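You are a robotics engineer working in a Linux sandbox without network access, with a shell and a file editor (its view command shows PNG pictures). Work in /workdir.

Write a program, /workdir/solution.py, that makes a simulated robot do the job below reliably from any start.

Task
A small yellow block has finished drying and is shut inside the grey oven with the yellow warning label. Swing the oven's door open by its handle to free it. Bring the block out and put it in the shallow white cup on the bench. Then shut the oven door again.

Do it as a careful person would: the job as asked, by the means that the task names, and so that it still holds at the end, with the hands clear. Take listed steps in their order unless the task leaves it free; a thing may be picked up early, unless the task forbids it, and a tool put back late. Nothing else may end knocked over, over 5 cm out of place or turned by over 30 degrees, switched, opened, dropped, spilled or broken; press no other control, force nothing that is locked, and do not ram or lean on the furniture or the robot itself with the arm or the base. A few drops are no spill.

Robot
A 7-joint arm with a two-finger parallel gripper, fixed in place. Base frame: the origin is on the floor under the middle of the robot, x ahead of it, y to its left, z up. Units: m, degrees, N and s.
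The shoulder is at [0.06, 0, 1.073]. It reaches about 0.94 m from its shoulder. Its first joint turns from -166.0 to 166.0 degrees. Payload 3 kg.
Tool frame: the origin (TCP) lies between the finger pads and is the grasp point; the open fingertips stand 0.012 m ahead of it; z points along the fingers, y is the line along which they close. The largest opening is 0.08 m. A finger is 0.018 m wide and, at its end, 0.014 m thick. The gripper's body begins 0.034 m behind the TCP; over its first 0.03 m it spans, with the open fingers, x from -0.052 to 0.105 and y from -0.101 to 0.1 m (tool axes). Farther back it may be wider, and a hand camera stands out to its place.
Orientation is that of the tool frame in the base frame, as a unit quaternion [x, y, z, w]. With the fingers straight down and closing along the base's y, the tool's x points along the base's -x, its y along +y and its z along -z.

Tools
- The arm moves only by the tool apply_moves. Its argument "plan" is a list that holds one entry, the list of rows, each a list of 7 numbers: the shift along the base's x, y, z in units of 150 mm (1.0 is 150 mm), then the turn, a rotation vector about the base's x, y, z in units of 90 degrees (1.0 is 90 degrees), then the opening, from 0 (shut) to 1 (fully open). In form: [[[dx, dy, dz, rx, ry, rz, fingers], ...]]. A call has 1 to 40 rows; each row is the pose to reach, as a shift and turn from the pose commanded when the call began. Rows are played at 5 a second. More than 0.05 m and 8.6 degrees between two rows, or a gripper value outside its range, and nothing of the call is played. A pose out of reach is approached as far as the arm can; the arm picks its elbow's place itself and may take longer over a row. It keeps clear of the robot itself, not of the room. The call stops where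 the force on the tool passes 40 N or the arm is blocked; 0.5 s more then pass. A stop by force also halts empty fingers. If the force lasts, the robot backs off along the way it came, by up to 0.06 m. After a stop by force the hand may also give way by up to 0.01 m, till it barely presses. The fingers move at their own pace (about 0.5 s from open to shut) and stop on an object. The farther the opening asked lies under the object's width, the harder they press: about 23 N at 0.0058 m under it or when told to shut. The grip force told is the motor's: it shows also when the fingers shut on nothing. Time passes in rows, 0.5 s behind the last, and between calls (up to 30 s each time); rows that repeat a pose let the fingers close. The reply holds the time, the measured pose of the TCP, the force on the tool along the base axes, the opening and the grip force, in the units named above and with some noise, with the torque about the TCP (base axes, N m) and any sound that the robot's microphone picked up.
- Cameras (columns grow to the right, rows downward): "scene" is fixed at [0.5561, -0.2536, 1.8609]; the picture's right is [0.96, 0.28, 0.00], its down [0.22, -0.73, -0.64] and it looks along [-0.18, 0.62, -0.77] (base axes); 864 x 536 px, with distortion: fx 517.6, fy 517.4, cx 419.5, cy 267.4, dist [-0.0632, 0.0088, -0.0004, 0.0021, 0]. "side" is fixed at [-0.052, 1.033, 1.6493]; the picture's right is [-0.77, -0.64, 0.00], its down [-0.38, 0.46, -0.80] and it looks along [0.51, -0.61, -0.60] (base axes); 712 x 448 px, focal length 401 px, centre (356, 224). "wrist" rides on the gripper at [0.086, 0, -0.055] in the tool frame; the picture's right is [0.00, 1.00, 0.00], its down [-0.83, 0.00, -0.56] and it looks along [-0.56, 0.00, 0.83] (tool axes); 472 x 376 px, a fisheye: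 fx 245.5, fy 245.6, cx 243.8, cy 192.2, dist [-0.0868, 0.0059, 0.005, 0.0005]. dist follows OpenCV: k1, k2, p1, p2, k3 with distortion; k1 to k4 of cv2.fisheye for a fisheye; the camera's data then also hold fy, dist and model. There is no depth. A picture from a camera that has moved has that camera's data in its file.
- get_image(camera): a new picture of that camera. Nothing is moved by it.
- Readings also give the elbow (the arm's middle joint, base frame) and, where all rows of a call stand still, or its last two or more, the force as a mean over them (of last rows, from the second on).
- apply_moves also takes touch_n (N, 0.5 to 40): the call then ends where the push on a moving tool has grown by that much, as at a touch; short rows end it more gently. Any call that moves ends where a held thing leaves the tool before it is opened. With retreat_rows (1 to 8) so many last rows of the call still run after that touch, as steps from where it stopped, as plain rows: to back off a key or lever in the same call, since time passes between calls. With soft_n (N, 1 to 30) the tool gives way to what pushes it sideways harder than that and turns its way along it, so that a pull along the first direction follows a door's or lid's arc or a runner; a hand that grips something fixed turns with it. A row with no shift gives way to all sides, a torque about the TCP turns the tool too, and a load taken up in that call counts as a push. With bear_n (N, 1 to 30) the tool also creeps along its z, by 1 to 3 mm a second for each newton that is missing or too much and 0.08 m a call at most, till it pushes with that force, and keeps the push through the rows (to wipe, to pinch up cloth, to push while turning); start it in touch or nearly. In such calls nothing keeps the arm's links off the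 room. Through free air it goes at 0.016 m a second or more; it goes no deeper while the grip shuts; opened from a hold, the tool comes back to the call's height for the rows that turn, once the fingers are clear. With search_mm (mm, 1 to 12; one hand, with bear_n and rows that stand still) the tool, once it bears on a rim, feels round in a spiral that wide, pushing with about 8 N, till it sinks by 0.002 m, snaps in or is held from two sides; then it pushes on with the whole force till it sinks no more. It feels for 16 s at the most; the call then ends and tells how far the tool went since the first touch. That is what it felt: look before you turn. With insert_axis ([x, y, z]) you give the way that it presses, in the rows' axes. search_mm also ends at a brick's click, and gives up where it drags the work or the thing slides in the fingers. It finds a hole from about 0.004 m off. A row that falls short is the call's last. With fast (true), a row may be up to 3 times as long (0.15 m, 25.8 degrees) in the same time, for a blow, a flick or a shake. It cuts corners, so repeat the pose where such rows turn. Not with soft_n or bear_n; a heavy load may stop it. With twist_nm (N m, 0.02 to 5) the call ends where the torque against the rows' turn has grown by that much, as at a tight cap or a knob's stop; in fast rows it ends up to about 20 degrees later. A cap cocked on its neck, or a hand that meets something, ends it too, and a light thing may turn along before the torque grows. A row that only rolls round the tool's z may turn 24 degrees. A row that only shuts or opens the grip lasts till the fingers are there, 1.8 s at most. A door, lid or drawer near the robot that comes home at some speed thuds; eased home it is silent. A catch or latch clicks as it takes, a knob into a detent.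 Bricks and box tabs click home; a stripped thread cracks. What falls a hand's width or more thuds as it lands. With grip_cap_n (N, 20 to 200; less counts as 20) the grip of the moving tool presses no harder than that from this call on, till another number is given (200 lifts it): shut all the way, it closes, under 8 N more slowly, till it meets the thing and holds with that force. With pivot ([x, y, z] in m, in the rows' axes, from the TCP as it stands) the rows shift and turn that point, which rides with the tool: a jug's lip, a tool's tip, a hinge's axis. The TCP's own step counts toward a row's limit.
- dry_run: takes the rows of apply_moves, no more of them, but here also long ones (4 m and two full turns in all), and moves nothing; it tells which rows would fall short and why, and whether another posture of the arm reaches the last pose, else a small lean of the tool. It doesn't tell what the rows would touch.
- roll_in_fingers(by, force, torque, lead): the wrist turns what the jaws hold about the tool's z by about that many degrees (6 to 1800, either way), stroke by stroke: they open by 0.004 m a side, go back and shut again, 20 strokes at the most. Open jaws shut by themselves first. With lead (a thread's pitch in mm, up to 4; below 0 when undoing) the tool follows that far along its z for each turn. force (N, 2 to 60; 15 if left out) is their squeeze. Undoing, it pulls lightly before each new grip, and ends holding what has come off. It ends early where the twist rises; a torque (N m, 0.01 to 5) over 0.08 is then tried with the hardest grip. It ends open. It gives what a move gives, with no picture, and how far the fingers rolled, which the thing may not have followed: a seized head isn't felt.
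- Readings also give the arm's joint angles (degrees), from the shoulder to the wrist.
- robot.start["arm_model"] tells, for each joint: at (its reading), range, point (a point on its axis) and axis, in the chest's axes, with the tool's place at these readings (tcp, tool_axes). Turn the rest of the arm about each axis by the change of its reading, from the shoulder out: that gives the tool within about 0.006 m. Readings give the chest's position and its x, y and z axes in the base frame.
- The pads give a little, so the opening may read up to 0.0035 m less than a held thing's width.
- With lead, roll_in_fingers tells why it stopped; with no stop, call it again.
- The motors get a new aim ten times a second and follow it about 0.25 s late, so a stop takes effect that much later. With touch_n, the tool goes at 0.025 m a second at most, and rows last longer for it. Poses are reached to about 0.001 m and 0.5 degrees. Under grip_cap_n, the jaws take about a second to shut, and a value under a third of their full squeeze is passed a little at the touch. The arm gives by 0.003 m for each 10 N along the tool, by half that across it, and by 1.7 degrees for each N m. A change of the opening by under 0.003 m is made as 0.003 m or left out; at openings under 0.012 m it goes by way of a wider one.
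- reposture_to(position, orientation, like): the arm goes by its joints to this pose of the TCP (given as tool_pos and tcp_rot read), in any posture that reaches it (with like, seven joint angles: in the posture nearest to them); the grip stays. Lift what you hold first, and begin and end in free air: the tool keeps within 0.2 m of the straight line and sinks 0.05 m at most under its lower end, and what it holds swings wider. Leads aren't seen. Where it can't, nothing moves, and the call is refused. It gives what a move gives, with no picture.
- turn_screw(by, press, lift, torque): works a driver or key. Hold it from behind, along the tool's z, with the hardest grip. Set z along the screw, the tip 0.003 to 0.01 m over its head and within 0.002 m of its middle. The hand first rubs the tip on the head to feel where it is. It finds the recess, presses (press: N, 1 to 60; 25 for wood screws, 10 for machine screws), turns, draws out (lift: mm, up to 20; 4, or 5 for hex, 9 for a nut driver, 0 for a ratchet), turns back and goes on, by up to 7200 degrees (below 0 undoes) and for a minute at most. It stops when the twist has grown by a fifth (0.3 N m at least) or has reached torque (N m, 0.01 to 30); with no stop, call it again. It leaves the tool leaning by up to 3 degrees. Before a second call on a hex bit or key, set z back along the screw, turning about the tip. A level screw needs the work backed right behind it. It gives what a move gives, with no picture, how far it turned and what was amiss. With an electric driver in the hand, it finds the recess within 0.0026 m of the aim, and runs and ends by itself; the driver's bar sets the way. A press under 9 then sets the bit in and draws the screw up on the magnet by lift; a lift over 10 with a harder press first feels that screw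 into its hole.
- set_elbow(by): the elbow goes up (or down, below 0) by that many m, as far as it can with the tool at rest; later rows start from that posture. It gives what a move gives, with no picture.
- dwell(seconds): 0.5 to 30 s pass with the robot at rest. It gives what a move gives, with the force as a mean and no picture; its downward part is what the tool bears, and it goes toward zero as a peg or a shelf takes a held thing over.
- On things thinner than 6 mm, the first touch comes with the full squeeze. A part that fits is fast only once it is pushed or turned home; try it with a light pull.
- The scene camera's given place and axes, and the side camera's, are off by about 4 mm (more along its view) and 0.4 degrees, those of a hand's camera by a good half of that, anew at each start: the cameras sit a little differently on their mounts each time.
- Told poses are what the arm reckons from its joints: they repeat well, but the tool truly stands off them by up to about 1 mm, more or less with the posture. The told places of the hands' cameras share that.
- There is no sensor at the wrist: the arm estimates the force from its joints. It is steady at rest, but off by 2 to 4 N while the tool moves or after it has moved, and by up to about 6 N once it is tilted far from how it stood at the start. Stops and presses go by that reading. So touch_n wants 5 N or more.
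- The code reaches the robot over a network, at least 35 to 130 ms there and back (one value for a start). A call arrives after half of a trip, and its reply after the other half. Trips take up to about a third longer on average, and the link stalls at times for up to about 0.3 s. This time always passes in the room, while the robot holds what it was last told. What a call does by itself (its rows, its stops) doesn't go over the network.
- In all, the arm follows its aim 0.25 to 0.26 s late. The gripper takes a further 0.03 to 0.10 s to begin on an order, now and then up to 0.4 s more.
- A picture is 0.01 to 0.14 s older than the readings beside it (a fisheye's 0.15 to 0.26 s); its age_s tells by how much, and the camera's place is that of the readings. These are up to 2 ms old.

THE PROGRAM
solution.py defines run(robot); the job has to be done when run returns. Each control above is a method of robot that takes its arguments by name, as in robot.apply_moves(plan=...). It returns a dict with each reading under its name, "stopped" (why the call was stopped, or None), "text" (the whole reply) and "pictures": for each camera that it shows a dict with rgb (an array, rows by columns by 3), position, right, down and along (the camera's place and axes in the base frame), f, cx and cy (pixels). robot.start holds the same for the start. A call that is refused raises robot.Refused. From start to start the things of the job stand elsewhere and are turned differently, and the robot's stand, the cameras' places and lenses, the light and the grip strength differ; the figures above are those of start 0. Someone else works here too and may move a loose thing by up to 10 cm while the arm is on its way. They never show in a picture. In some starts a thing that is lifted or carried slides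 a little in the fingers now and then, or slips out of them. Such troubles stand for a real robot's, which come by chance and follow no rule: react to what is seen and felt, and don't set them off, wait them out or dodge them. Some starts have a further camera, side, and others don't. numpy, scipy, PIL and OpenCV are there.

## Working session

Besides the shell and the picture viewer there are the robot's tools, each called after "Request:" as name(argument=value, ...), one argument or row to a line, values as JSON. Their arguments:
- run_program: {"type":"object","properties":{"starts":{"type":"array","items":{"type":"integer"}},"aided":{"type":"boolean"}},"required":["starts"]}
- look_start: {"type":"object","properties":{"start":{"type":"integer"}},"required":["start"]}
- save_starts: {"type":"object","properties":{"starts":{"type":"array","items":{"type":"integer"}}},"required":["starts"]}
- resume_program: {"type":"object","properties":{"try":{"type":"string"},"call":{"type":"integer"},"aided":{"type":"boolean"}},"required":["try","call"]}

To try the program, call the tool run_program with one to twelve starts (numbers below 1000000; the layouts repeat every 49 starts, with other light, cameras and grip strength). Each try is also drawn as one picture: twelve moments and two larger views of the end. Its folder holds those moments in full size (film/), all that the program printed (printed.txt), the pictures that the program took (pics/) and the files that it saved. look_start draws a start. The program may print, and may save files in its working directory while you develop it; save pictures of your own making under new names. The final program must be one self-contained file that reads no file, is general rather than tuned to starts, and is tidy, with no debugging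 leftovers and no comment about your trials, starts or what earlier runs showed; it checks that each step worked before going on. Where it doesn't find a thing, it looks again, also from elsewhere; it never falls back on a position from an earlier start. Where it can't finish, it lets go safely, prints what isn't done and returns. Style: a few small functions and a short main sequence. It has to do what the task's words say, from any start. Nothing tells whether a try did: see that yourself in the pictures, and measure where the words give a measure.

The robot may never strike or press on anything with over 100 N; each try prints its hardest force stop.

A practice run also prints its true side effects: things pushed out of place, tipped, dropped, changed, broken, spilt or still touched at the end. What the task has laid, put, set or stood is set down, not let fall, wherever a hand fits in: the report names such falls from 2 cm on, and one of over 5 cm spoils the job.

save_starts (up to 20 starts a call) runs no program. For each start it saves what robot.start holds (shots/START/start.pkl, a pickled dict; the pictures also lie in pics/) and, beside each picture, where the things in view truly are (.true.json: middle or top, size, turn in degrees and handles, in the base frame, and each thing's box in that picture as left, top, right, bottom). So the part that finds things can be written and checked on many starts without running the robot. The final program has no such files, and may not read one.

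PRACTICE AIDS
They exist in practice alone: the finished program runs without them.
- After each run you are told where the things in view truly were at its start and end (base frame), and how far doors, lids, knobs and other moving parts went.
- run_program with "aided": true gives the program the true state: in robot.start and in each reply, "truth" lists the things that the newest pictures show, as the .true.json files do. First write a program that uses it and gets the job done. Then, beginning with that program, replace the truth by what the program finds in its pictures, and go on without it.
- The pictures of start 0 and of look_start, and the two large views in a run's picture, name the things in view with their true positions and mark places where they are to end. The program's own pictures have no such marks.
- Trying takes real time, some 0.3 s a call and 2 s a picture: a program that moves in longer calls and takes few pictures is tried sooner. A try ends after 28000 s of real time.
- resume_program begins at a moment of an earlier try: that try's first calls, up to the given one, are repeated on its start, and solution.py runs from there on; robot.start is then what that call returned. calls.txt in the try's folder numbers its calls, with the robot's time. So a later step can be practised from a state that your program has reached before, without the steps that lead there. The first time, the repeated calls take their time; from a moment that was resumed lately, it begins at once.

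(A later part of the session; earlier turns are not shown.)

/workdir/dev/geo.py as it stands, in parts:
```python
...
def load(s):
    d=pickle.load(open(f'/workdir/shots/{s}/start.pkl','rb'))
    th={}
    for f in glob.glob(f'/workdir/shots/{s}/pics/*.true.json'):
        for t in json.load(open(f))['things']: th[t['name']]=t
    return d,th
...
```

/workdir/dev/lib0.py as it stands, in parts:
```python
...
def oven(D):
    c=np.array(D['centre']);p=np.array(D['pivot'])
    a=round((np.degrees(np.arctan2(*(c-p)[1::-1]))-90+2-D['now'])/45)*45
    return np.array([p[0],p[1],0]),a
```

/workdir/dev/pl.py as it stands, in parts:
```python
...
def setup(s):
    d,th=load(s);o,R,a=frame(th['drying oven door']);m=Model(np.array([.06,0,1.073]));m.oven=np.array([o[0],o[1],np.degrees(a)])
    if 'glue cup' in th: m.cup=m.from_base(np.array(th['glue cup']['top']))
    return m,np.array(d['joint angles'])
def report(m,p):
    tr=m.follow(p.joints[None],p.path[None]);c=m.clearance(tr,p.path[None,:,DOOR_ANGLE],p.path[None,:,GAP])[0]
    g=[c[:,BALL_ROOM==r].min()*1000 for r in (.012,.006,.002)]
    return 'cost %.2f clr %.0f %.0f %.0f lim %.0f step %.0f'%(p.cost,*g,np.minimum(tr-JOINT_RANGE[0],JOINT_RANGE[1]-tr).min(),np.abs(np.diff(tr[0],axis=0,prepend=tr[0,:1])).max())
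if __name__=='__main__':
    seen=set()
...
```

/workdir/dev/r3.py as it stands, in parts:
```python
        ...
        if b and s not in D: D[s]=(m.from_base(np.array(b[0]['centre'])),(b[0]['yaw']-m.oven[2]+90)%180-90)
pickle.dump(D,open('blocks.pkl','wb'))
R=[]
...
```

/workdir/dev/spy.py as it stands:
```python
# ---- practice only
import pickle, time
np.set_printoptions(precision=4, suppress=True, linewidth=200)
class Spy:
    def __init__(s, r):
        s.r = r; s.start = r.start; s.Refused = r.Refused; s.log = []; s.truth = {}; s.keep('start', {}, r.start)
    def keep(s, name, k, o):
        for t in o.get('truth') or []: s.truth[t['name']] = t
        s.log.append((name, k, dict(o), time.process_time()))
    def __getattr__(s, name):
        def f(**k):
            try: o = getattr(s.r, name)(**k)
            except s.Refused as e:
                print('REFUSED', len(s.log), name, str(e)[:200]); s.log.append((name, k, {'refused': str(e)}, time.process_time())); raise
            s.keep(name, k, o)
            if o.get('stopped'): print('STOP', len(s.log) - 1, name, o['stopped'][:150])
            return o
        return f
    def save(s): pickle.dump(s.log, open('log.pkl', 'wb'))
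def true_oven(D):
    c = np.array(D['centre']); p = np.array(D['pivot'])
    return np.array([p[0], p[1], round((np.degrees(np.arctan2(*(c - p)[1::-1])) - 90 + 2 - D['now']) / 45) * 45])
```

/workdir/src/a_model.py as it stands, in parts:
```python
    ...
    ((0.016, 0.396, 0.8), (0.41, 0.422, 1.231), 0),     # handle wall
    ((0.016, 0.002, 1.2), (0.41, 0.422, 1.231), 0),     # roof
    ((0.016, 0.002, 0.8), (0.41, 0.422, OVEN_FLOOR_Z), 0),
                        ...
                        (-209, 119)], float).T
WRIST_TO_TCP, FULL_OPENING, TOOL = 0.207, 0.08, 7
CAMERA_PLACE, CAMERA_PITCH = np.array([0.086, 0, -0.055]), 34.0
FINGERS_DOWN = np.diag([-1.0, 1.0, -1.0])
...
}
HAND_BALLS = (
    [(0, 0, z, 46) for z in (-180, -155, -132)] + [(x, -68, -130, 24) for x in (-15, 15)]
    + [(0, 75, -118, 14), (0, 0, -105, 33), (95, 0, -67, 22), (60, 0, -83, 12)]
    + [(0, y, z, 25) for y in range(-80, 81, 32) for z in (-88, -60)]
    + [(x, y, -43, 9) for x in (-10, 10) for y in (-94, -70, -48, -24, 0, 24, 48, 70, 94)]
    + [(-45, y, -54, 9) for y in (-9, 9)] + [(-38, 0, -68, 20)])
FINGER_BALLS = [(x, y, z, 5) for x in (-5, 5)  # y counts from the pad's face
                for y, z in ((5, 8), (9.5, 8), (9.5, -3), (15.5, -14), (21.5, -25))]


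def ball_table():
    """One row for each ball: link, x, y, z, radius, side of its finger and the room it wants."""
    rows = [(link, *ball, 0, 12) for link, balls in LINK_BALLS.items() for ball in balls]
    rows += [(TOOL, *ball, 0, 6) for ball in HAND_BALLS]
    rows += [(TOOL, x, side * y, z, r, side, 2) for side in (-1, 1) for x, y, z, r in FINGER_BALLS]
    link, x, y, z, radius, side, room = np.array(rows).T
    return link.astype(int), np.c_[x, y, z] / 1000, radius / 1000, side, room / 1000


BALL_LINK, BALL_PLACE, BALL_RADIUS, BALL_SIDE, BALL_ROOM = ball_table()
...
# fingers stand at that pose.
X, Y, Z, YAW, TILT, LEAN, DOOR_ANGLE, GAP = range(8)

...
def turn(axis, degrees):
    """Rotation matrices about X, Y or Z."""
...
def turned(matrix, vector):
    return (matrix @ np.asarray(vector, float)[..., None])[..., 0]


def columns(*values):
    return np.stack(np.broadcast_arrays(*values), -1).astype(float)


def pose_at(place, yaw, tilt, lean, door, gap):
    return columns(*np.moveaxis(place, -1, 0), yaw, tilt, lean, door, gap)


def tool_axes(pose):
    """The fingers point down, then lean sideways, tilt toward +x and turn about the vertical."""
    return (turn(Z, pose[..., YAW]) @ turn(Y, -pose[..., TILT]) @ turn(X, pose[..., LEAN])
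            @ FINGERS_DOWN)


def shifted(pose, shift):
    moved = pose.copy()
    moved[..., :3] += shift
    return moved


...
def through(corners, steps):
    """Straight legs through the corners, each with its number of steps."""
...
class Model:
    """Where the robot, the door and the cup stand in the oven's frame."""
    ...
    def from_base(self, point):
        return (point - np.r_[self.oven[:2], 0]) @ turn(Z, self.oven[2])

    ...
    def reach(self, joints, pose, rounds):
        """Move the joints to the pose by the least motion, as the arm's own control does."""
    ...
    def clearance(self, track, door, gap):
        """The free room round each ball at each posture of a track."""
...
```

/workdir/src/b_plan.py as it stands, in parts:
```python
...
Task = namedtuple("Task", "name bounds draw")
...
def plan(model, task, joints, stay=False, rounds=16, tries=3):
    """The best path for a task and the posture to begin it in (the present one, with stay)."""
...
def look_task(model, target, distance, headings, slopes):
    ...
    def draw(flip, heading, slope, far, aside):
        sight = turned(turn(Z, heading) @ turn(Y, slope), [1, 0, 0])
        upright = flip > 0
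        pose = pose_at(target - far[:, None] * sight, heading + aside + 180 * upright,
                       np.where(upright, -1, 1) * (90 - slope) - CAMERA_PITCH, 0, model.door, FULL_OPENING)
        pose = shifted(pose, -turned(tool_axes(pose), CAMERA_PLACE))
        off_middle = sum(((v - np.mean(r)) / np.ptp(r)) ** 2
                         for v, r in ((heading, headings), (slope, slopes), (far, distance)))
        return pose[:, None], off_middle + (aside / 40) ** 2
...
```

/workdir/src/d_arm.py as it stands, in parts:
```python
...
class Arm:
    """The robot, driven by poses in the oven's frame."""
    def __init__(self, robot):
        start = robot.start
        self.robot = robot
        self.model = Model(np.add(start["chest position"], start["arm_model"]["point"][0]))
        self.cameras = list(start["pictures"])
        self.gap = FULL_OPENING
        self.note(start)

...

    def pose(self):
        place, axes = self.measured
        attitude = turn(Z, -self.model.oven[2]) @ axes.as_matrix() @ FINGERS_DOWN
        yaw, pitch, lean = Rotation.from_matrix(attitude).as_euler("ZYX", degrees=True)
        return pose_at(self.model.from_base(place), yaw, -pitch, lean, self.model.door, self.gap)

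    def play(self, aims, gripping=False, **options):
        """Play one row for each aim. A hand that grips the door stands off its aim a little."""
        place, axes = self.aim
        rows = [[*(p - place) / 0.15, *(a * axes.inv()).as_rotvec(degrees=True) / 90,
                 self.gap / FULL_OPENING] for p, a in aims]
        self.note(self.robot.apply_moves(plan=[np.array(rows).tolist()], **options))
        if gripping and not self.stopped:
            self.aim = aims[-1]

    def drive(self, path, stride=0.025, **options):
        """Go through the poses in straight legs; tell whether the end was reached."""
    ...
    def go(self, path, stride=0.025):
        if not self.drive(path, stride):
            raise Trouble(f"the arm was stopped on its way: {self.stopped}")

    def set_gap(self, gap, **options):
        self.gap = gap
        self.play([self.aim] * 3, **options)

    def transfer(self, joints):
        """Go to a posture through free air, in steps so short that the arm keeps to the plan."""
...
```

View /workdir/dev/t.png

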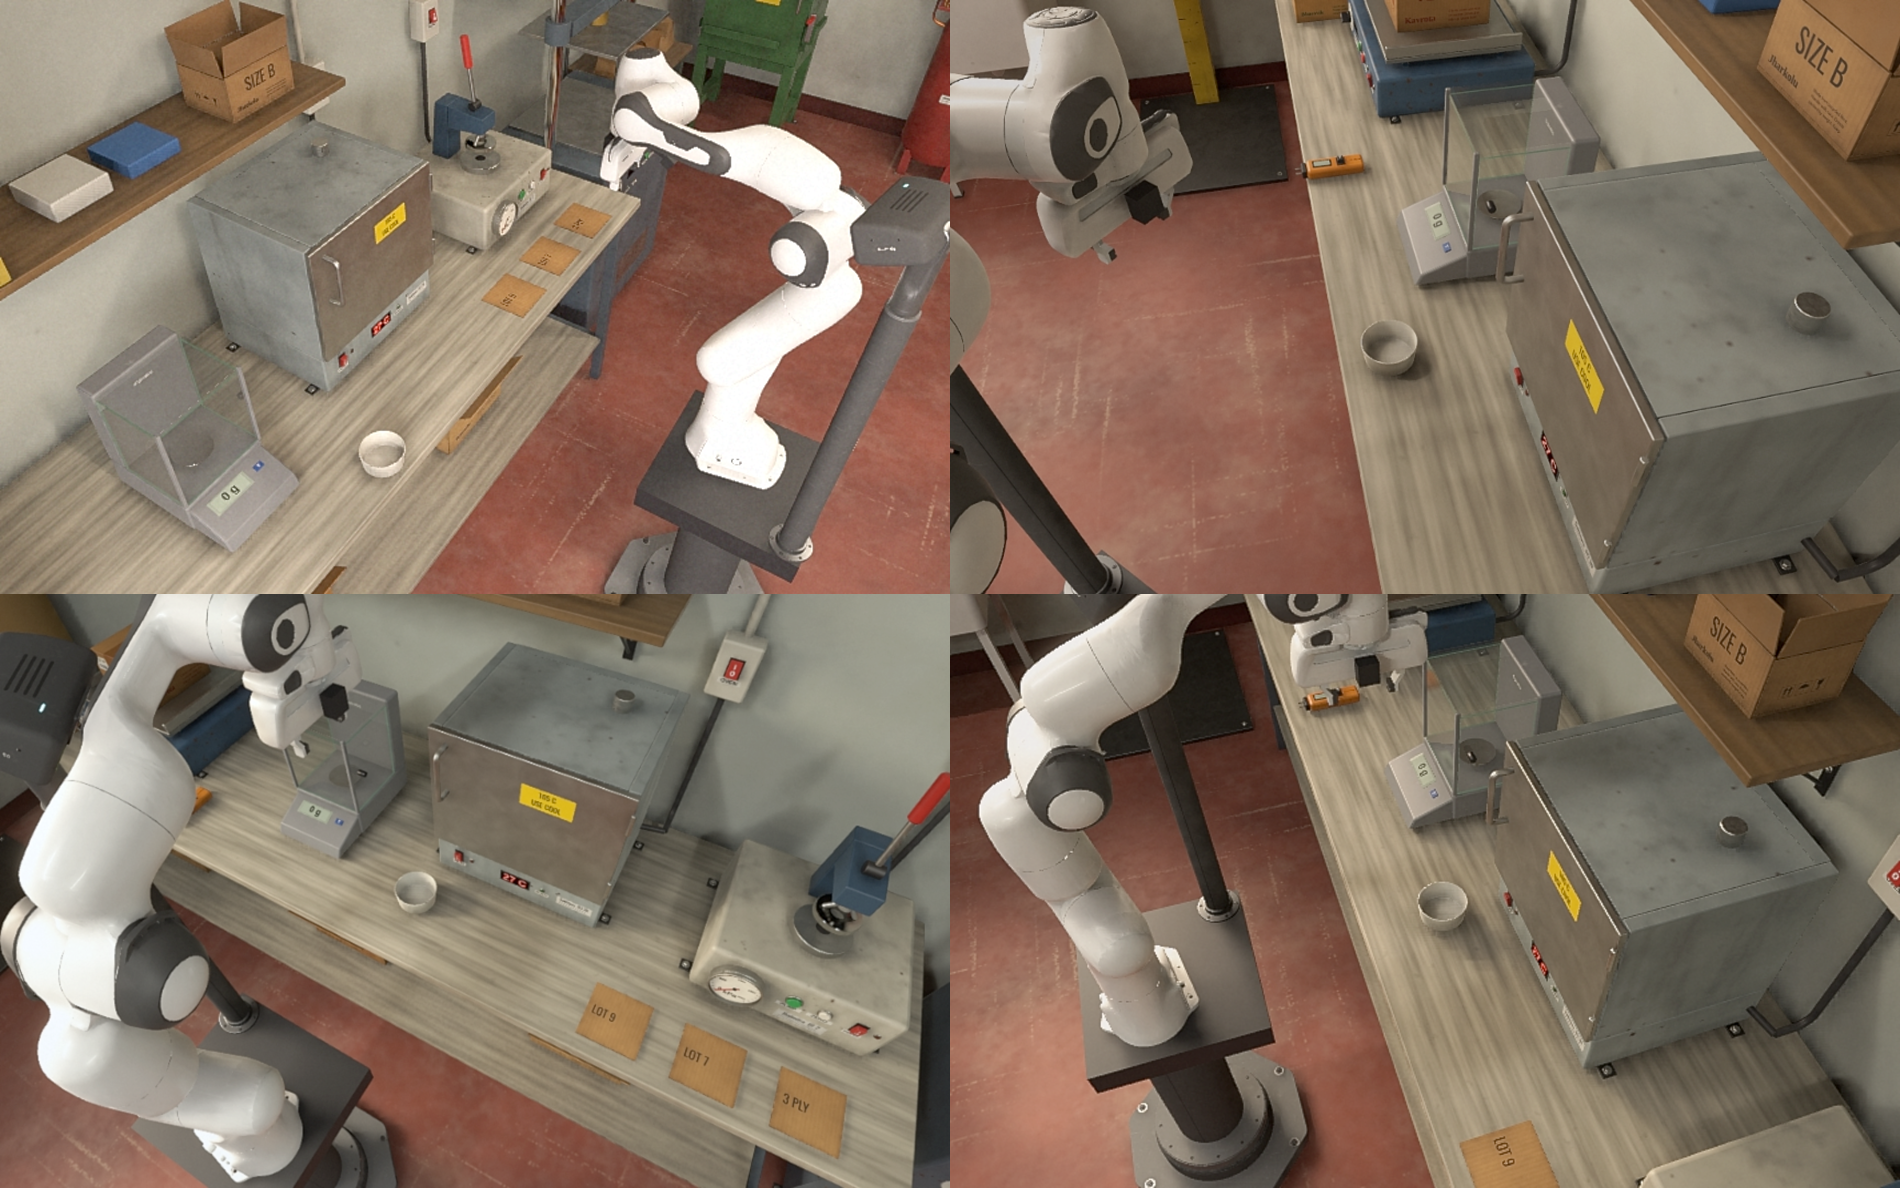

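```bash
cd /workdir; python3 - <<'EOF'
import re
s=open('src/a_model.py').read()
s=s.replace("X, Y, Z, YAW, TILT, LEAN, DOOR_ANGLE, GAP","X, Y, Z, YAW, TILT, ROLL, DOOR_ANGLE, GAP").replace("yaw, tilt, lean, door, gap","yaw, tilt, roll, door, gap")
s=s.replace('''    """The fingers point down, then lean sideways, tilt toward +x and turn about the vertical."""
    return (turn(Z, pose[..., YAW]) @ turn(Y, -pose[..., TILT]) @ turn(X, pose[..., LEAN])
            @ FINGERS_DOWN)''','''    """The fingers point down, roll about themselves, tilt toward +x and turn about the vertical."""
    return (turn(Z, pose[..., YAW]) @ turn(Y, -pose[..., TILT]) @ FINGERS_DOWN
            @ turn(Z, pose[..., ROLL]))''')
open('src/a_model.py','w').write(s)
s=open('src/b_plan.py').read()
s=s.replace('''heading + aside + 180 * upright,
                       np.where(upright, -1, 1) * (90 - slope) - CAMERA_PITCH, 0, model.door, FULL_OPENING)''','''heading + aside,
                       90 - slope + np.where(upright, 1, -1) * CAMERA_PITCH, 180 * upright, model.door, FULL_OPENING)''')
open('src/b_plan.py','w').write(s)
s=open('src/d_arm.py').read()
s=s[:s.index("    def pose(self):")]+"    def place(self):\n        return self.model.from_base(self.measured[0])\n\n"+s[s.index("    def play("):]
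open('src/d_arm.py','w').write(s)
EOF
cat > dev/e5.py <<'EOF'
def P(x, y, z, yaw, tilt, roll, gap=0.): return np.array([x, y, z, yaw, tilt, roll, 100, gap])
def goto(arm, poses, slack=0):
    path = through(poses, [3] * (len(poses) - 1)) if len(poses) > 1 else poses[0][None]
    p = plan(arm.model, Task('go', [(0, 1)], lambda a: (np.tile(path, (len(a), 1, 1)), 0 * a)), arm.joints, rounds=8)
    arm.transfer(p.joints)
def probe(arm, pose, d, tag):
    m = arm.model
    if arm.gap != pose[GAP]: arm.set_gap(pose[GAP])
    arm.go(pose)
    arm.drive(shifted(pose, d), 0.003, touch_n=6)
    c = m.clearance(arm.joints[None], 100., arm.gap)[0]; i = c.argmin()
    f = arm.robot.dwell(seconds=.5)
    print(tag, pose[3:].round(2)[[0,1,2,4]], 'at', m.from_base(np.array(f['tool_pos'])), 'F', np.round(arm.force,1), 'model %.4f' % c[i], BALL_LINK[i], BALL_PLACE[i] * 1000, 'no touch' * (not arm.stopped))
    arm.go(pose)
def run(robot):
    robot = Spy(robot); arm = Arm(robot); m = arm.model
    m.oven = np.array([.762, -.06, 0]); m.door = 100.; m.cup = np.array([-.054, .585, .804])
    robot.keep = lambda n, k, o: robot.log.append((n, k, dict(o, stopped=None), 0)) 
    try:
        goto(arm, [P(-.08, .265, 1.11, 10, 55, 180), P(.06, .265, 1.07, 10, 55, 180)])
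        for tilt, roll, gap in [(40, 180, 0), (50, 180, 0), (58, 180, 0), (66, 180, 0), (66, 165, .08), (66, 155, .08), (66, 145, .08), (55, 160, .08), (55, 200, .08), (66, 200, .08), (66, 215, .08), (55, 200, 0)]:
            probe(arm, P(.1 if tilt > 45 else .07, .26, 1.075, 5, tilt, roll, gap), [0, 0, -.05], 'down')
        for x, tilt in [(.10, 50), (.14, 58), (.19, 65)]:
            probe(arm, P(x, .26, 1.062, 10, tilt, 180), [0, 0, .06], 'up')
        probe(arm, P(.11, .26, 1.065, 0, 60, 180), [0, .06, 0], 'left')
        probe(arm, P(.11, .28, 1.065, 20, 60, 180), [0, .06, 0], 'left')
        arm.go(P(.08, .26, 1.065, 0, 60, 180))
        probe(arm, P(.08, .15, 1.065, 0, 60, 180), [0, -.05, 0], 'right')
    except (Trouble, robot.Refused) as e: print(e)
    finally: robot.save()
EOF
sed -i "s/if o.get('stopped'): print/if o.get('stopped') and 'touch_n' not in k: print/; s/s.start = r.start; s.Refused/s.start = r.start; s.Refused/" dev/spy.py
python3 - <<'EOF'
s=open('/workdir/src/d_arm.py').read()
s=s.replace('''        self.model = Model(np.add(start["chest position"], start["arm_model"]["point"][0]))''','''        self.model = Model(np.add(start["chest position"], SHOULDER))''').replace('self.cameras = list(start["pictures"])','self.cameras = list(start.get("pictures", []))')
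open('/workdir/src/d_arm.py','w').write(s)
s=open('/workdir/src/a_model.py').read()
s=s.replace("WRIST_TO_TCP, FULL_OPENING, TOOL = 0.207, 0.08, 7","SHOULDER = (0.06, 0, 0)  # from the chest\nWRIST_TO_TCP, FULL_OPENING, TOOL = 0.207, 0.08, 7")
open('/workdir/src/a_model.py','w').write(s)
EOF
cat src/a_model.py src/b_plan.py src/d_arm.py dev/spy.py dev/e5.py > solution.py; tail -5 runs/012_start43/calls.txt
```

```text
29 51.4 s reposture_to
30 53.1 s reposture_to
31 53.1 s get_image
32 53.2 s get_image
33 53.3 s get_image
```

Request:
resume_program(
  try="runs/012_start43",
  call=30,
  aided=true,
)

```text
start 43: the program ran to its end; ended at 53 s after 0 calls; force stops 0; side effects: none; picture: runs/013_start43/film.png
truly, at the start (base frame, m): drying oven door middle [0.769, 0.152, 1.073], turned to 0.0 degrees (shut 0.0, open 110.0); glue cup top [0.708, 0.525, 0.804], turned -146.0 degrees
truly, at the end (base frame, m): drying oven door middle [0.552, -0.09, 1.073], turned to 99.9 degrees (shut 0.0, open 110.0); glue block middle [0.912, 0.106, 1.032], turned 135.0 degrees; glue cup top [0.708, 0.525, 0.804], turned -146.0 degrees; drying oven power switch middle [0.773, 0.3, 0.864], turned to -12.0 degrees (shut -12.0, open 12.0)
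truly, parts that move: drying oven door turns from 0 (shut) to 110 (open) degrees: 0 at the start, 0 to 99.9 on the way, 99.9 at the end; small made-up carton front flap turns from 0 (shut) to 150 (open) degrees: 100 at the start, 100 to 100 on the way, 100 at the end; drying oven power switch turns from -12 (shut) to 12 (open) degrees: -12 at the start, -12 to -12 on the way, -12 at the end; sample balance side door slides from 0 (shut) to 108 (open) mm: 0 at the start, 0 to 0 on the way, 0 at the end; sample balance tare button slides from 0 (shut) to 2 (open) mm: -0 at the start, -0 to -0 on the way, -0 at the end
there is no clear way to go
```

```bash
cd /workdir; python3 - <<'EOF'
s=open('dev/e5.py').read()
s=s[:s.index("    try:\n")]+'''    def mid(x, y, yaw, tilt, roll, gap=0.):
        best = None
        for z in np.arange(1.035, 1.09, .001):
            p = P(x, y, z, yaw, tilt, roll, gap); q = m.reach(arm.joints[None], p[None], 10)
            c = m.clearance(q, 100., gap).min()
            if best is None or c > best[0]: best = c, p
        if best[0] < .001: print('tight', best[0])
        return best[1]
    try:
        goto(arm, [P(-.08, .265, 1.08, 10, 55, 180), P(-.04, .265, 1.06, 10, 55, 180)])
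        arm.set_gap(0.); arm.go(P(-.04, .265, 1.048, 10, 55, 180))
        for tilt, roll, gap in [(42, 180, 0), (50, 180, 0), (58, 180, 0), (66, 180, 0), (66, 165, .08), (66, 155, .08), (55, 160, .08), (55, 200, .08), (66, 200, .08), (55, 195, 0)]:
            p = mid(.105 if tilt > 45 else .07, .265, 5, tilt, roll, gap)
            if gap > arm.gap: arm.set_gap(gap)
            probe(arm, p, [0, 0, -.04], 'down')
            if gap == 0 or roll == 155: probe(arm, p, [0, 0, .04], 'up')
        for x, tilt in [(.15, 55), (.19, 63)]:
            probe(arm, mid(x, .265, 10, tilt, 180), [0, 0, .04], 'up')
        probe(arm, mid(.11, .265, 0, 58, 180), [0, .06, 0], 'left')
        probe(arm, mid(.11, .28, 20, 58, 180), [0, .06, 0], 'left')
        arm.go(mid(.08, .26, 0, 58, 180))
        probe(arm, mid(.08, .15, 0, 58, 180), [0, -.05, 0], 'right')
    except (Trouble, robot.Refused) as e: print(e)
    finally: robot.save()
'''
open('dev/e5.py','w').write(s)
EOF
cat src/a_model.py src/b_plan.py src/d_arm.py dev/spy.py dev/e5.py > solution.py
```

```text
(no output)
```

Request:
resume_program(
  try="runs/012_start43",
  call=30,
  aided=true,
)

```text
start 43: the program ran to its end; ended at 185 s after 95 calls; force stops 0; side effects: none; picture: runs/014_start43/film.png
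truly, at the start (base frame, m): drying oven door middle [0.769, 0.152, 1.073], turned to 0.0 degrees (shut 0.0, open 110.0); glue cup top [0.708, 0.525, 0.804], turned -146.0 degrees
truly, at the end (base frame, m): drying oven door middle [0.558, -0.118, 1.073], turned to 107.7 degrees (shut 0.0, open 110.0); glue block middle [0.912, 0.106, 1.032], turned 135.0 degrees; glue cup top [0.708, 0.525, 0.804], turned -146.0 degrees; board sample middle [0.588, -0.18, 0.802], turned -90.0 degrees
truly, parts that move: drying oven door turns from 0 (shut) to 110 (open) degrees: 0 at the start, 0 to 107.7 on the way, 107.7 at the end; drying oven power switch turns from -12 (shut) to 12 (open) degrees: -12 at the start, -12 to -12 on the way, -12 at the end; sample balance side door slides from 0 (shut) to 108 (open) mm: 0 at the start, 0 to 0 on the way, 0 at the end; sample balance tare button slides from 0 (shut) to 2 (open) mm: -0 at the start, -0 to -0 on the way, -0 at the end; drying oven wall switch turns from -12 (shut) to 12 (open) degrees: 12 at the start, 12 to 12 on the way, 12 at the end
down [  5.  42. 180.   0.] at [0.07   0.2646 1.035 ] F [ 0.  -0.2  1.7] model 0.0002 7 [-5.  -9.5  8. ] 
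up [  5.  42. 180.   0.] at [0.0701 0.2651 1.0794] F [ 0.7  0.3 -1.6] model -0.0160 7 [ 95.   0. -67.] 
down [  5.  50. 180.   0.] at [0.1051 0.2648 1.0347] F [0.2 0.4 3.6] model 0.0001 7 [-5.   9.5  8. ] 
up [  5.  50. 180.   0.] at [0.1056 0.2647 1.0737] F [-0.1  1.  -0.5] model -0.0123 7 [ 95.   0. -67.] 
down [  5.  58. 180.   0.] at [0.1054 0.264  1.0397] F [1.2 0.5 0.8] model 0.0019 7 [-45.  -9. -54.] 
up [  5.  58. 180.   0.] at [0.1054 0.2648 1.0759] F [ 1.6  0.1 -2.6] model -0.0136 7 [ 95.   0. -67.] 
down [  5.  66. 180.   0.] at [0.1048 0.2651 1.0491] F [1.6 0.4 1.8] model 0.0001 7 [-45.   9. -54.] 
up [  5.  66. 180.   0.] at [0.1053 0.2648 1.0775] F [ 1.8  2.7 -1.8] model -0.0133 7 [ 95.   0. -67.] 
down [  5.    66.   165.     0.08] at [0.1046 0.2657 1.0512] F [1.8 0.4 2.7] model 0.0018 7 [-45.  -9. -54.] 
down [  5.    66.   155.     0.08] at [0.1046 0.2653 1.0544] F [-0.3  1.1  1.3] model -0.0011 7 [-10. -94. -43.] 
up [  5.    66.   155.     0.08] at [0.1051 0.2653 1.0821] F [ 0.4  0.6 -0.6] model -0.0101 7 [ 95.   0. -67.] 
down [  5.    55.   160.     0.08] at [0.1048 0.2656 1.0491] F [ 0.5 -0.6  2.2] model 0.0016 7 [-5.  -9.5  8. ] 
down [  5.    55.   200.     0.08] at [0.1046 0.2654 1.0489] F [0.8 0.  2.2] model 0.0012 7 [-5.   9.5  8. ] 
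down [  5.    66.   200.     0.08] at [0.105  0.2652 1.0513] F [0.3 1.6 1.7] model 0.0012 7 [-10.  94. -43.] 
down [  5.  55. 195.   0.] at [0.105  0.2654 1.0382] F [0.6 0.6 0.5] model 0.0022 7 [-5.   9.5  8. ] 
up [  5.  55. 195.   0.] at [0.1053 0.2653 1.0768] F [ 0.8  0.1 -2.6] model -0.0117 7 [ 95.   0. -67.] 
up [ 10.  55. 180.   0.] at [0.149  0.2659 1.0559] F [0.6 1.  0.2] model -0.0048 5 [88.  5.  0.] 
up [ 10.  63. 180.   0.] at [0.19   0.2653 1.0641] F [1.4 0.  0.7] model -0.0082 5 [88.  5.  0.] 
left [  0.  58. 180.   0.] at [0.1103 0.2943 1.0499] F [ 0.3 -0.3  0. ] model -0.0031 7 [  0. -80. -60.] 
tight -0.0011211900711059555
left [ 20.  58. 180.   0.] at [0.1095 0.281  1.0399] F [-0.5  0.9  3.8] model 0.0011 7 [-45.   9. -54.] 
right [  0.  58. 180.   0.] at [0.08   0.1273 1.0482] F [ 0.1  2.1 -0.5] model -0.0077 5 [0. 0. 0.]
```

```bash
cd /workdir; cat runs/014_start43/printed.txt | cut -c1-200
```

```text
down [  5.  42. 180.   0.] at [0.07   0.2646 1.035 ] F [ 0.  -0.2  1.7] model 0.0002 7 [-5.  -9.5  8. ] 
up [  5.  42. 180.   0.] at [0.0701 0.2651 1.0794] F [ 0.7  0.3 -1.6] model -0.0160 7 [ 95.   0. -67.] 
down [  5.  50. 180.   0.] at [0.1051 0.2648 1.0347] F [0.2 0.4 3.6] model 0.0001 7 [-5.   9.5  8. ] 
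up [  5.  50. 180.   0.] at [0.1056 0.2647 1.0737] F [-0.1  1.  -0.5] model -0.0123 7 [ 95.   0. -67.] 
down [  5.  58. 180.   0.] at [0.1054 0.264  1.0397] F [1.2 0.5 0.8] model 0.0019 7 [-45.  -9. -54.] 
up [  5.  58. 180.   0.] at [0.1054 0.2648 1.0759] F [ 1.6  0.1 -2.6] model -0.0136 7 [ 95.   0. -67.] 
down [  5.  66. 180.   0.] at [0.1048 0.2651 1.0491] F [1.6 0.4 1.8] model 0.0001 7 [-45.   9. -54.] 
up [  5.  66. 180.   0.] at [0.1053 0.2648 1.0775] F [ 1.8  2.7 -1.8] model -0.0133 7 [ 95.   0. -67.] 
down [  5.    66.   165.     0.08] at [0.1046 0.2657 1.0512] F [1.8 0.4 2.7] model 0.0018 7 [-45.  -9. -54.] 
down [  5.    66.   155.     0.08] at [0.1046 0.2653 1.0544] F [-0.3  1.1  1.3] model -0.0011 7 [-10. -94. -43.] 
up [  5.    66.   155.     0.08] at [0.1051 0.2653 1.0821] F [ 0.4  0.6 -0.6] model -0.0101 7 [ 95.   0. -67.] 
down [  5.    55.   160.     0.08] at [0.1048 0.2656 1.0491] F [ 0.5 -0.6  2.2] model 0.0016 7 [-5.  -9.5  8. ] 
down [  5.    55.   200.     0.08] at [0.1046 0.2654 1.0489] F [0.8 0.  2.2] model 0.0012 7 [-5.   9.5  8. ] 
down [  5.    66.   200.     0.08] at [0.105  0.2652 1.0513] F [0.3 1.6 1.7] model 0.0012 7 [-10.  94. -43.] 
down [  5.  55. 195.   0.] at [0.105  0.2654 1.0382] F [0.6 0.6 0.5] model 0.0022 7 [-5.   9.5  8. ] 
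up [  5.  55. 195.   0.] at [0.1053 0.2653 1.0768] F [ 0.8  0.1 -2.6] model -0.0117 7 [ 95.   0. -67.] 
up [ 10.  55. 180.   0.] at [0.149  0.2659 1.0559] F [0.6 1.  0.2] model -0.0048 5 [88.  5.  0.] 
up [ 10.  63. 180.   0.] at [0.19   0.2653 1.0641] F [1.4 0.  0.7] model -0.0082 5 [88.  5.  0.] 
left [  0.  58. 180.   0.] at [0.1103 0.2943 1.0499] F [ 0.3 -0.3  0. ] model -0.0031 7 [  0. -80. -60.] 
tight -0.0011211900711059555
left [ 20.  58. 180.   0.] at [0.1095 0.281  1.0399] F [-0.5  0.9  3.8] model 0.0011 7 [-45.   9. -54.] 
right [  0.  58. 180.   0.] at [0.08   0.1273 1.0482] F [ 0.1  2.1 -0.5] model -0.0077 5 [0. 0. 0.] 
```

```bash
cd /workdir; python3 - <<'EOF'
s=open('src/a_model.py').read()
s=s.replace("((0.016, 0.002, 1.2), (0.41, 0.422, 1.231), 0),     # roof","((0.016, 0.002, 1.206), (0.41, 0.422, 1.231), 0),   # roof")
a=s.index("HAND_BALLS = (");b=s.index("def ball_table")
s=s[:a]+'''HAND_BALLS = (
    [(0, 0, z, 46) for z in (-180, -155, -132)] + [(x, -68, -130, 24) for x in (-15, 15)]
    + [(0, 75, -118, 14), (0, 0, -105, 33), (60, 0, -83, 12)] + [(90, y, -66, 19) for y in (-9, 9)]
    + [(0, y, z, 25) for y in range(-77, 78, 31) for z in (-88, -60)]
    + [(x, y, -43, 9) for x in (-10, 10) for y in (-93, -70, -48, -24, 0, 24, 48, 70, 93)]
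    + [(-48, y, -51, 5) for y in (-12, 12)] + [(-36, 0, -66, 19)])
FINGER_BALLS = [(x, y, z, 3) for x in (-7, 7)  # y counts from the pad's face
                for y, z in ((3, 10), (12, 10), (12, -3), (17.5, -14), (23.5, -25))]


'''+s[b:]
s=s.replace("rows += [(TOOL, *ball, 0, 6) for ball in HAND_BALLS]","rows += [(TOOL, *ball, 0, 5) for ball in HAND_BALLS]").replace("rows = [(link, *ball, 0, 12)","rows = [(link, *ball, 0, 10)")
open('src/a_model.py','w').write(s)
s=open('dev/pl.py').read().replace("(.012,.006,.002)","(.010,.005,.002)");open('dev/pl.py','w').write(s)
EOF
cat > dev/f1.py <<'EOF'
from pl import *
import pickle
D=pickle.load(open('blocks.pkl','rb'));D[6]=D.pop(55);D.pop(54)
def fingertip(pose):
    axes=tool_axes(pose)
    lean=np.clip(-axes[...,Z,Y]/.03,-1,1)
    return turned(axes,columns(-.009*np.sign(axes[...,Z,X]),lean*(pose[...,GAP]/2+.014),.012))
def drag_task(model,c,yaw0):
    def draw(yaw,tilt,roll,gap,u,v,share):
        pose=pose_at(np.zeros(3),yaw,tilt,roll,model.door,gap)
        spot=c+turned(turn(Z,yaw0),columns(u,v,.0125))
        press=shifted(pose,spot-fingertip(pose))
        way=np.array([.065-c[0],np.clip(c[1],.17,.25)-c[1],0])
        end=shifted(press,share[:,None]*way);up=[0,0,.006]
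        out=shifted(end,up);out[:,X]-=.05
        paths=through([out,shifted(end,up),shifted(press,up),press,end],[1,3,1,3])
        off=spot-c
        return paths,3*(1-share)+(np.maximum(-off[:,0],0)/.008)**2+(u/.02)**2+(v/.013)**2
    return Task('draw',[(-45,45),(35,80),(150,210),(0,.08),(-.018,.018),(-.011,.011),(.3,1)],draw)
if __name__=='__main__':
  R=[]
  for s in D:
    m,q=setup(s);R.append((np.linalg.norm(D[s][0]-m.from_base(m.shoulder)),s))
  for d,s in sorted(R)[int(sys.argv[1])::2]:
    if d>1.02 or (D[s][0][0]<.1 and .12<D[s][0][1]<.31): continue
    m,q=setup(s);m.door=105. if m.from_base(m.shoulder)[1]<.3 else 85.;t=time.time()
    try: p=plan(m,drag_task(m,*D[s]),q,rounds=24,tries=2);print('%.3f'%d,s,D[s][0][:2],report(m,p),p.numbers,p.joints.round(),'%.0fs'%(time.time()-t),flush=True)
    except Trouble as e: print('%.3f'%d,s,D[s][0][:2],e,flush=True)
EOF
cd dev; export OMP_NUM_THREADS=1 OPENBLAS_NUM_THREADS=1; (python3 f1.py 0 > a0.txt & python3 f1.py 1 > a1.txt; wait); sort a0.txt a1.txt | tr -s ' '
```

```text
0.656 42 [0.11 0.185] cost 0.70 clr 24 12 24 lim 29 step 8 [ 27.61 64.119 181.882 0.065 -0. -0. 1. ] [ 25. -10. -5. 143. 93. 45. 57.] 2s
0.658 8 [0.104 0.294] cost 0.71 clr 27 12 19 lim 28 step 9 [ 44.642 64.896 181.953 0.08 -0. 0. 1. ] [ 0. -11. -6. 144. 95. 44. 56.] 2s
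0.724 10 [0.12 0.275] cost 0.89 clr 28 12 24 lim 36 step 9 [ 32.987 63.658 181.613 0.052 -0.001 -0. 1. ] [ 76. 51. -98. 136. 121. 80. 72.] 2s
0.748 39 [0.055 0.12 ] cost 0.43 clr 51 23 24 lim 33 step 10 [-45. 76.603 178.168 0.069 -0.001 0. 1. ] [ -22. 9. 7. 122. -129. 39. -40.] 2s
0.761 48 [0.058 0.054] cost 0.65 clr 51 14 17 lim 58 step 12 [-45. 71.704 210. 0.024 -0. 0. 1. ] [ 44. 29. -29. 98. -77. 51. -33.] 2s
0.774 35 [0.088 0.362] cost 0.94 clr 22 11 25 lim 50 step 12 [ 36.024 64.765 157.262 0.004 -0.003 -0.002 1. ] [38. 32. 22. 90. 65. 56. 48.] 2s
0.796 17 [0.092 0.069] cost 0.69 clr 33 15 25 lim 61 step 12 [-43.515 66.525 208.072 0.003 -0. 0. 1. ] [ 40. 24. -31. 104. -77. 42. -37.] 2s
0.807 34 [0.233 0.192] cost 1.94 clr 18 9 24 lim 14 step 12 [-43.853 74.871 166.318 0.08 -0. 0. 1. ] [ -37. 58. 96. 140. -150. 51. -89.] 2s
0.830 36 [0.093 0.323] cost 0.63 clr 35 14 25 lim 46 step 9 [ 36.571 62.648 150. 0. -0. -0. 1. ] [ 55. 22. -32. 105. 118. 18. 36.] 2s
0.850 40 [0.137 0.282] cost 0.82 clr 44 11 24 lim 37 step 10 [-25.447 63.719 178.147 0.08 -0.001 0. 1. ] [ -66. 28. 52. 107. -127. 20. -70.] 2s
0.860 43 [0.15 0.166] cost 0.86 clr 30 12 24 lim 52 step 11 [-25.122 64.462 177.967 0.044 -0.001 0. 1. ] [ 24. 15. -16. 112. -99. 28. -62.] 2s
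0.867 33 [0.126 0.315] cost 0.88 clr 25 12 24 lim 34 step 10 [ 45. 64.272 181.691 0.049 -0.001 -0.001 1. ] [ -2. 19. 20. 108. 100. 22. 62.] 2s
0.870 7 [0.131 0.19 ] cost 0.74 clr 32 12 24 lim 37 step 11 [ 29.643 64.556 181.882 0.08 -0. 0. 1. ] [ 6. 20. 26. 108. 86. 34. 66.] 2s
0.884 18 [0.148 0.348] cost 1.48 clr 20 10 24 lim 17 step 12 [ 26.027 73.381 161.561 0.048 -0.001 -0.001 1. ] [ 74. 65. -85. 113. 147. 59. 65.] 2s
0.885 31 [0.178 0.146] cost 1.17 clr 34 9 24 lim 46 step 11 [-35.338 74.601 162.718 0.06 0. 0. 1. ] [ 67. 27. -60. 112. -90. 31. -67.] 2s
0.893 38 [0.19 0.11] cost 1.39 clr 27 10 18 lim 42 step 13 [-45. 76.825 159.637 0.064 -0.002 0.001 1. ] [ 50. 20. -41. 113. -92. 47. -71.] 2s
0.893 4 [0.14 0.081] cost 1.01 clr 33 11 25 lim 29 step 13 [-28.986 72.141 199.92 0.037 -0. 0. 1. ] [ 42. 34. -35. 92. -84. 30. -42.] 2s
0.893 47 [0.14 0.098] cost 0.91 clr 25 12 25 lim 34 step 12 [-26.465 66.488 200.05 0.004 0.001 0.001 1. ] [ 33. 29. -32. 96. -87. 21. -45.] 2s
0.895 6 [0.131 0.316] cost 1.04 clr 24 12 25 lim 29 step 11 [ 32.236 66.361 161.765 0.003 -0. -0. 1. ] [-59. -39. 122. 100. 130. 24. 57.] 2s
0.899 44 [0.146 0.098] cost 0.97 clr 28 11 25 lim 31 step 12 [-23.514 68.428 200.617 0.017 -0.001 -0. 1. ] [ 34. 30. -33. 96. -94. 19. -39.] 2s
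0.901 16 [0.053 0.333] cost 0.49 clr 51 23 24 lim 39 step 13 [ 45. 75.261 181.921 0.08 -0. -0. 1. ] [ 71. 32. -5. 90. 123. 28. 52.] 2s
0.902 15 [0.199 0.09 ] cost 1.66 clr 20 10 25 lim 27 step 16 [-20.943 74.35 200.754 0.049 -0.001 0. 1. ] [ 59. 30. -53. 104. -102. 21. -23.] 2s
0.909 20 [0.147 0.105] cost 1.22 clr 27 10 24 lim 29 step 11 [ 8.953 80. 201.222 0.08 0.001 0.001 1. ] [104. 22. -35. 109. 134. 43. 67.] 2s
0.909 26 [0.149 0.224] cost 0.86 clr 34 12 24 lim 36 step 11 [-19.603 64.406 178.117 0.045 -0. 0. 1. ] [ 26. 25. -23. 100. -97. 17. -65.] 2s
0.910 3 [0.176 0.294] cost 1.18 clr 23 11 24 lim 40 step 12 [-17.564 65.864 177.355 0.08 -0.001 -0. 1. ] [ 40. 18. -29. 110. -102. 22. -58.] 2s
0.916 45 [0.148 0.278] cost 0.89 clr 41 12 24 lim 37 step 11 [-19.648 64.89 178.129 0.08 0. 0. 1. ] [ 29. 24. -25. 101. -98. 18. -63.] 2s
0.919 41 [0.213 0.134] cost 1.74 clr 28 9 24 lim 36 step 16 [-38.401 79.557 159.439 0.08 -0.001 0.001 1. ] [ 69. 27. -60. 114. -92. 38. -67.] 2s
0.920 2 [0.197 0.199] cost 1.45 clr 25 10 24 lim 37 step 14 [-20.724 70.828 171.545 0.08 -0.001 -0. 1. ] [ 62. 25. -54. 110. -101. 21. -55.] 2s
0.936 27 [0.233 0.111] cost 2.79 clr 19 9 10 lim 27 step 18 [-44.464 79.614 159.465 0.08 -0.004 -0. 0.799] [ 52. 27. -48. 108. -91. 42. -70.] 2s
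0.961 24 [0.168 0.335] cost 2.97 clr 36 9 24 lim 14 step 19 [ -7.306 67.387 177.772 0.08 -0.006 -0.006 0.904] [ 5. 27. 4. 95. -117. 18. -59.] 1s
0.964 13 [0.191 0.307] cost 3.09 clr 34 9 24 lim 13 step 19 [-18.897 72.624 169.864 0.08 -0.008 0.001 0.733] [ 36. 32. -34. 93. -106. 18. -58.] 1s
0.975 29 [0.202 0.078] there is no clear way to draw
0.992 1 [0.189 0.061] there is no clear way to draw
1.011 11 [0.145 0.361] there is no clear way to draw
```

```bash
cd /workdir; python3 - <<'EOF'
s=open('dev/f1.py').read()
s=s[s.index("def fingertip"):s.index("if __name__")].replace("(35,80)","(35,75)")
s+='''
def blk(robot, m):
    robot.get_image(camera='wrist'); b = robot.truth['glue block']
    return m.from_base(np.array(b['centre'])), (b['yaw'] - m.oven[2] + 90) % 180 - 90
def run(robot):
    robot = Spy(robot); arm = Arm(robot); m = arm.model
    robot.get_image(camera='wrist'); robot.get_image(camera='scene')
    D = robot.truth['drying oven door']; m.oven = np.r_[D['pivot'][:2], 0]; m.door = D['now']
    try:
        c, yaw = blk(robot, m); print(c, yaw)
        p = plan(m, drag_task(m, c, yaw), arm.joints, rounds=24); print(p.numbers, p.cost, p.joints)
        arm.set_gap(p.path[0, GAP]); arm.transfer(p.joints); arm.go(p.path[:5]); print(arm.place() - p.path[4, :3], arm.joints, arm.force); print(blk(robot, m))
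        arm.drive(shifted(p.path[5], [0, 0, -.005]), .002, touch_n=5); print('touch', arm.stopped, arm.place() - p.path[5, :3], arm.force)
        dz = arm.place()[2] - p.path[5, 2] - .0008
        for pose in p.path[5:]:
            arm.drive(shifted(pose, [0, 0, dz]), .008, gripping=True); print(arm.place() - pose[:3], arm.force, arm.stopped, blk(robot, m))
        arm.go(shifted(pose, [0, 0, .008])); print(arm.force, blk(robot, m))
    except (Trouble, robot.Refused) as e: print(e)
    finally: robot.save()
'''
open('dev/e6.py','w').write(s)
EOF
cat src/a_model.py src/b_plan.py src/d_arm.py dev/spy.py dev/e6.py > solution.py; tail -4 runs/009_start13/calls.txt runs/008_start2/calls.txt
```

```text
tail: option used in invalid context -- 4
```

Request:
resume_program(
  try="runs/008_start2",
  call=32,
  aided=true,
)

```text
start 2: the program ran to its end; ended at 90 s after 23 calls; force stops 0; side effects: none; picture: runs/015_start2/film.png
truly, at the start (base frame, m): drying oven door middle [0.769, 0.202, 1.073], turned to 0.0 degrees (shut 0.0, open 110.0); glue cup top [0.675, 0.452, 0.804], turned -148.0 degrees
truly, at the end (base frame, m): drying oven door middle [0.552, -0.04, 1.073], turned to 100.0 degrees (shut 0.0, open 110.0); glue block middle [0.828, 0.188, 1.032], turned 56.0 degrees; glue cup top [0.675, 0.452, 0.804], turned -148.0 degrees; drying oven power switch middle [0.773, 0.35, 0.864], turned to -12.0 degrees (shut -12.0, open 12.0); glue cup middle [0.675, 0.452, 0.823], turned -148.0 degrees; board sample middle [0.588, -0.13, 0.802], turned -90.0 degrees
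truly, parts that move: drying oven door turns from 0 (shut) to 110 (open) degrees: 0 at the start, 0 to 100 on the way, 100 at the end; small made-up carton front flap turns from 0 (shut) to 150 (open) degrees: 100 at the start, 100 to 100 on the way, 100 at the end; drying oven power switch turns from -12 (shut) to 12 (open) degrees: -12 at the start, -12 to -12 on the way, -12 at the end; sample balance side door slides from 0 (shut) to 108 (open) mm: 0 at the start, 0 to 0 on the way, 0 at the end; sample balance tare button slides from 0 (shut) to 2 (open) mm: -0 at the start, -0 to -0 on the way, -0 at the end
[0.197 0.199 1.032] 56.0
[-21.312   75.     164.1919   0.0696  -0.       0.       1.    ] 1.3217377699195194 [ 73.9351  35.486  -68.6401 108.5606 -99.3805  16.3295 -54.7461]
[-0.0008  0.0006  0.0003] [ 33.6  55.1 -39.7  63.6 -64.2  17.4 -93. ] [ 2.1  2.  -1.7]
(array([0.197, 0.199, 1.032]), np.float64(56.0))
touch stopped in row 6: the force on the tool changed by as much as was asked; the commanded pose now lies on the row's line, as far along as the tool got [-0.0006  0.0009 -0.0002] [ 2.5  0.3 -0.5]
[-0.0004  0.0003 -0.0001] [3.3 1.7 1.1] None (array([0.198, 0.199, 1.032]), np.float64(56.0))
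[ 0.     -0.0003 -0.0003] [ 3.5 -0.6  1.6] None (array([0.154, 0.198, 1.032]), np.float64(56.0))
[ 0.0001 -0.0008 -0.0004] [5.3 0.4 2. ] None (array([0.11 , 0.198, 1.032]), np.float64(56.0))
[-0.0003 -0.     -0.0001] [ 4.  -0.1  3.3] None (array([0.066, 0.198, 1.032]), np.float64(56.0))
[ 2.7  1.  -3.7] (array([0.066, 0.198, 1.032]), np.float64(56.0))
```

Request:
resume_program(
  try="runs/009_start13",
  call=30,
  aided=true,
)

```text
start 13: the program ran to its end; ended at 76 s after 21 calls; force stops 0; side effects: none; picture: runs/016_start13/film.png
truly, at the start (base frame, m): drying oven door middle [0.819, 0.102, 1.073], turned to 0.0 degrees (shut 0.0, open 110.0); glue cup top [0.605, 0.444, 0.804], turned 143.0 degrees
truly, at the end (base frame, m): drying oven door middle [0.602, -0.14, 1.073], turned to 99.8 degrees (shut 0.0, open 110.0); glue block middle [0.922, 0.159, 1.032], turned 81.0 degrees; glue cup top [0.605, 0.444, 0.804], turned 143.0 degrees; drying oven power switch middle [0.823, 0.25, 0.864], turned to -12.0 degrees (shut -12.0, open 12.0); small made-up carton middle [1.118, 0.14, 1.47], turned -90.0 degrees; sample balance side door middle [0.898, 0.539, 0.992], slid to 0.0 (shut 0.0, open 0.108)
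truly, parts that move: drying oven door turns from 0 (shut) to 110 (open) degrees: 0 at the start, 0 to 99.8 on the way, 99.8 at the end; small made-up carton front flap turns from 0 (shut) to 150 (open) degrees: 100 at the start, 100 to 100 on the way, 100 at the end; drying oven power switch turns from -12 (shut) to 12 (open) degrees: -12 at the start, -12 to -12 on the way, -12 at the end; sample balance side door slides from 0 (shut) to 108 (open) mm: 0 at the start, 0 to 0 on the way, 0 at the end; sample balance tare button slides from 0 (shut) to 2 (open) mm: -0 at the start, -0 to -0 on the way, -0 at the end; drying oven wall switch turns from -12 (shut) to 12 (open) degrees: 12 at the start, 12 to 12 on the way, 12 at the end
[0.191 0.307 1.032] 81.0
[-17.1264  71.204  171.159    0.08    -0.0049   0.0011   0.651 ] 2.9930922687391277 [ 58.9247  58.2773 -74.8757  95.9023 -48.0756 -10.8998 -85.4165]
[ 0.0003 -0.0004  0.0005] [  22.8   67.   -34.    42.5  -36.5   17.5 -115.8] [-1.1  0.1  0.3]
(array([0.191, 0.307, 1.032]), np.float64(81.0))
touch stopped in row 6: the force on the tool changed by as much as was asked; the commanded pose now lies on the row's line, as far along as the tool got [-0.0006  0.0009  0.0012] [-2.   0.5  0.8]
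[0.0001 0.     0.0016] [-2.2  1.3  2.1] None (array([0.192, 0.306, 1.032]), np.float64(81.0))
[ 0.0004 -0.0004  0.001 ] [ 0.5 -0.5  2.2] None (array([0.164, 0.293, 1.032]), np.float64(81.0))
[ 0.0005 -0.0007  0.0009] [-0.7 -0.2  3.7] None (array([0.137, 0.28 , 1.032]), np.float64(81.0))
[ 0.0008 -0.0002  0.0005] [ 0.1 -1.4  3. ] None (array([0.11 , 0.269, 1.032]), np.float64(81.0))
[-0.1 -1.6 -2.6] (array([0.11 , 0.269, 1.032]), np.float64(81.0))
```

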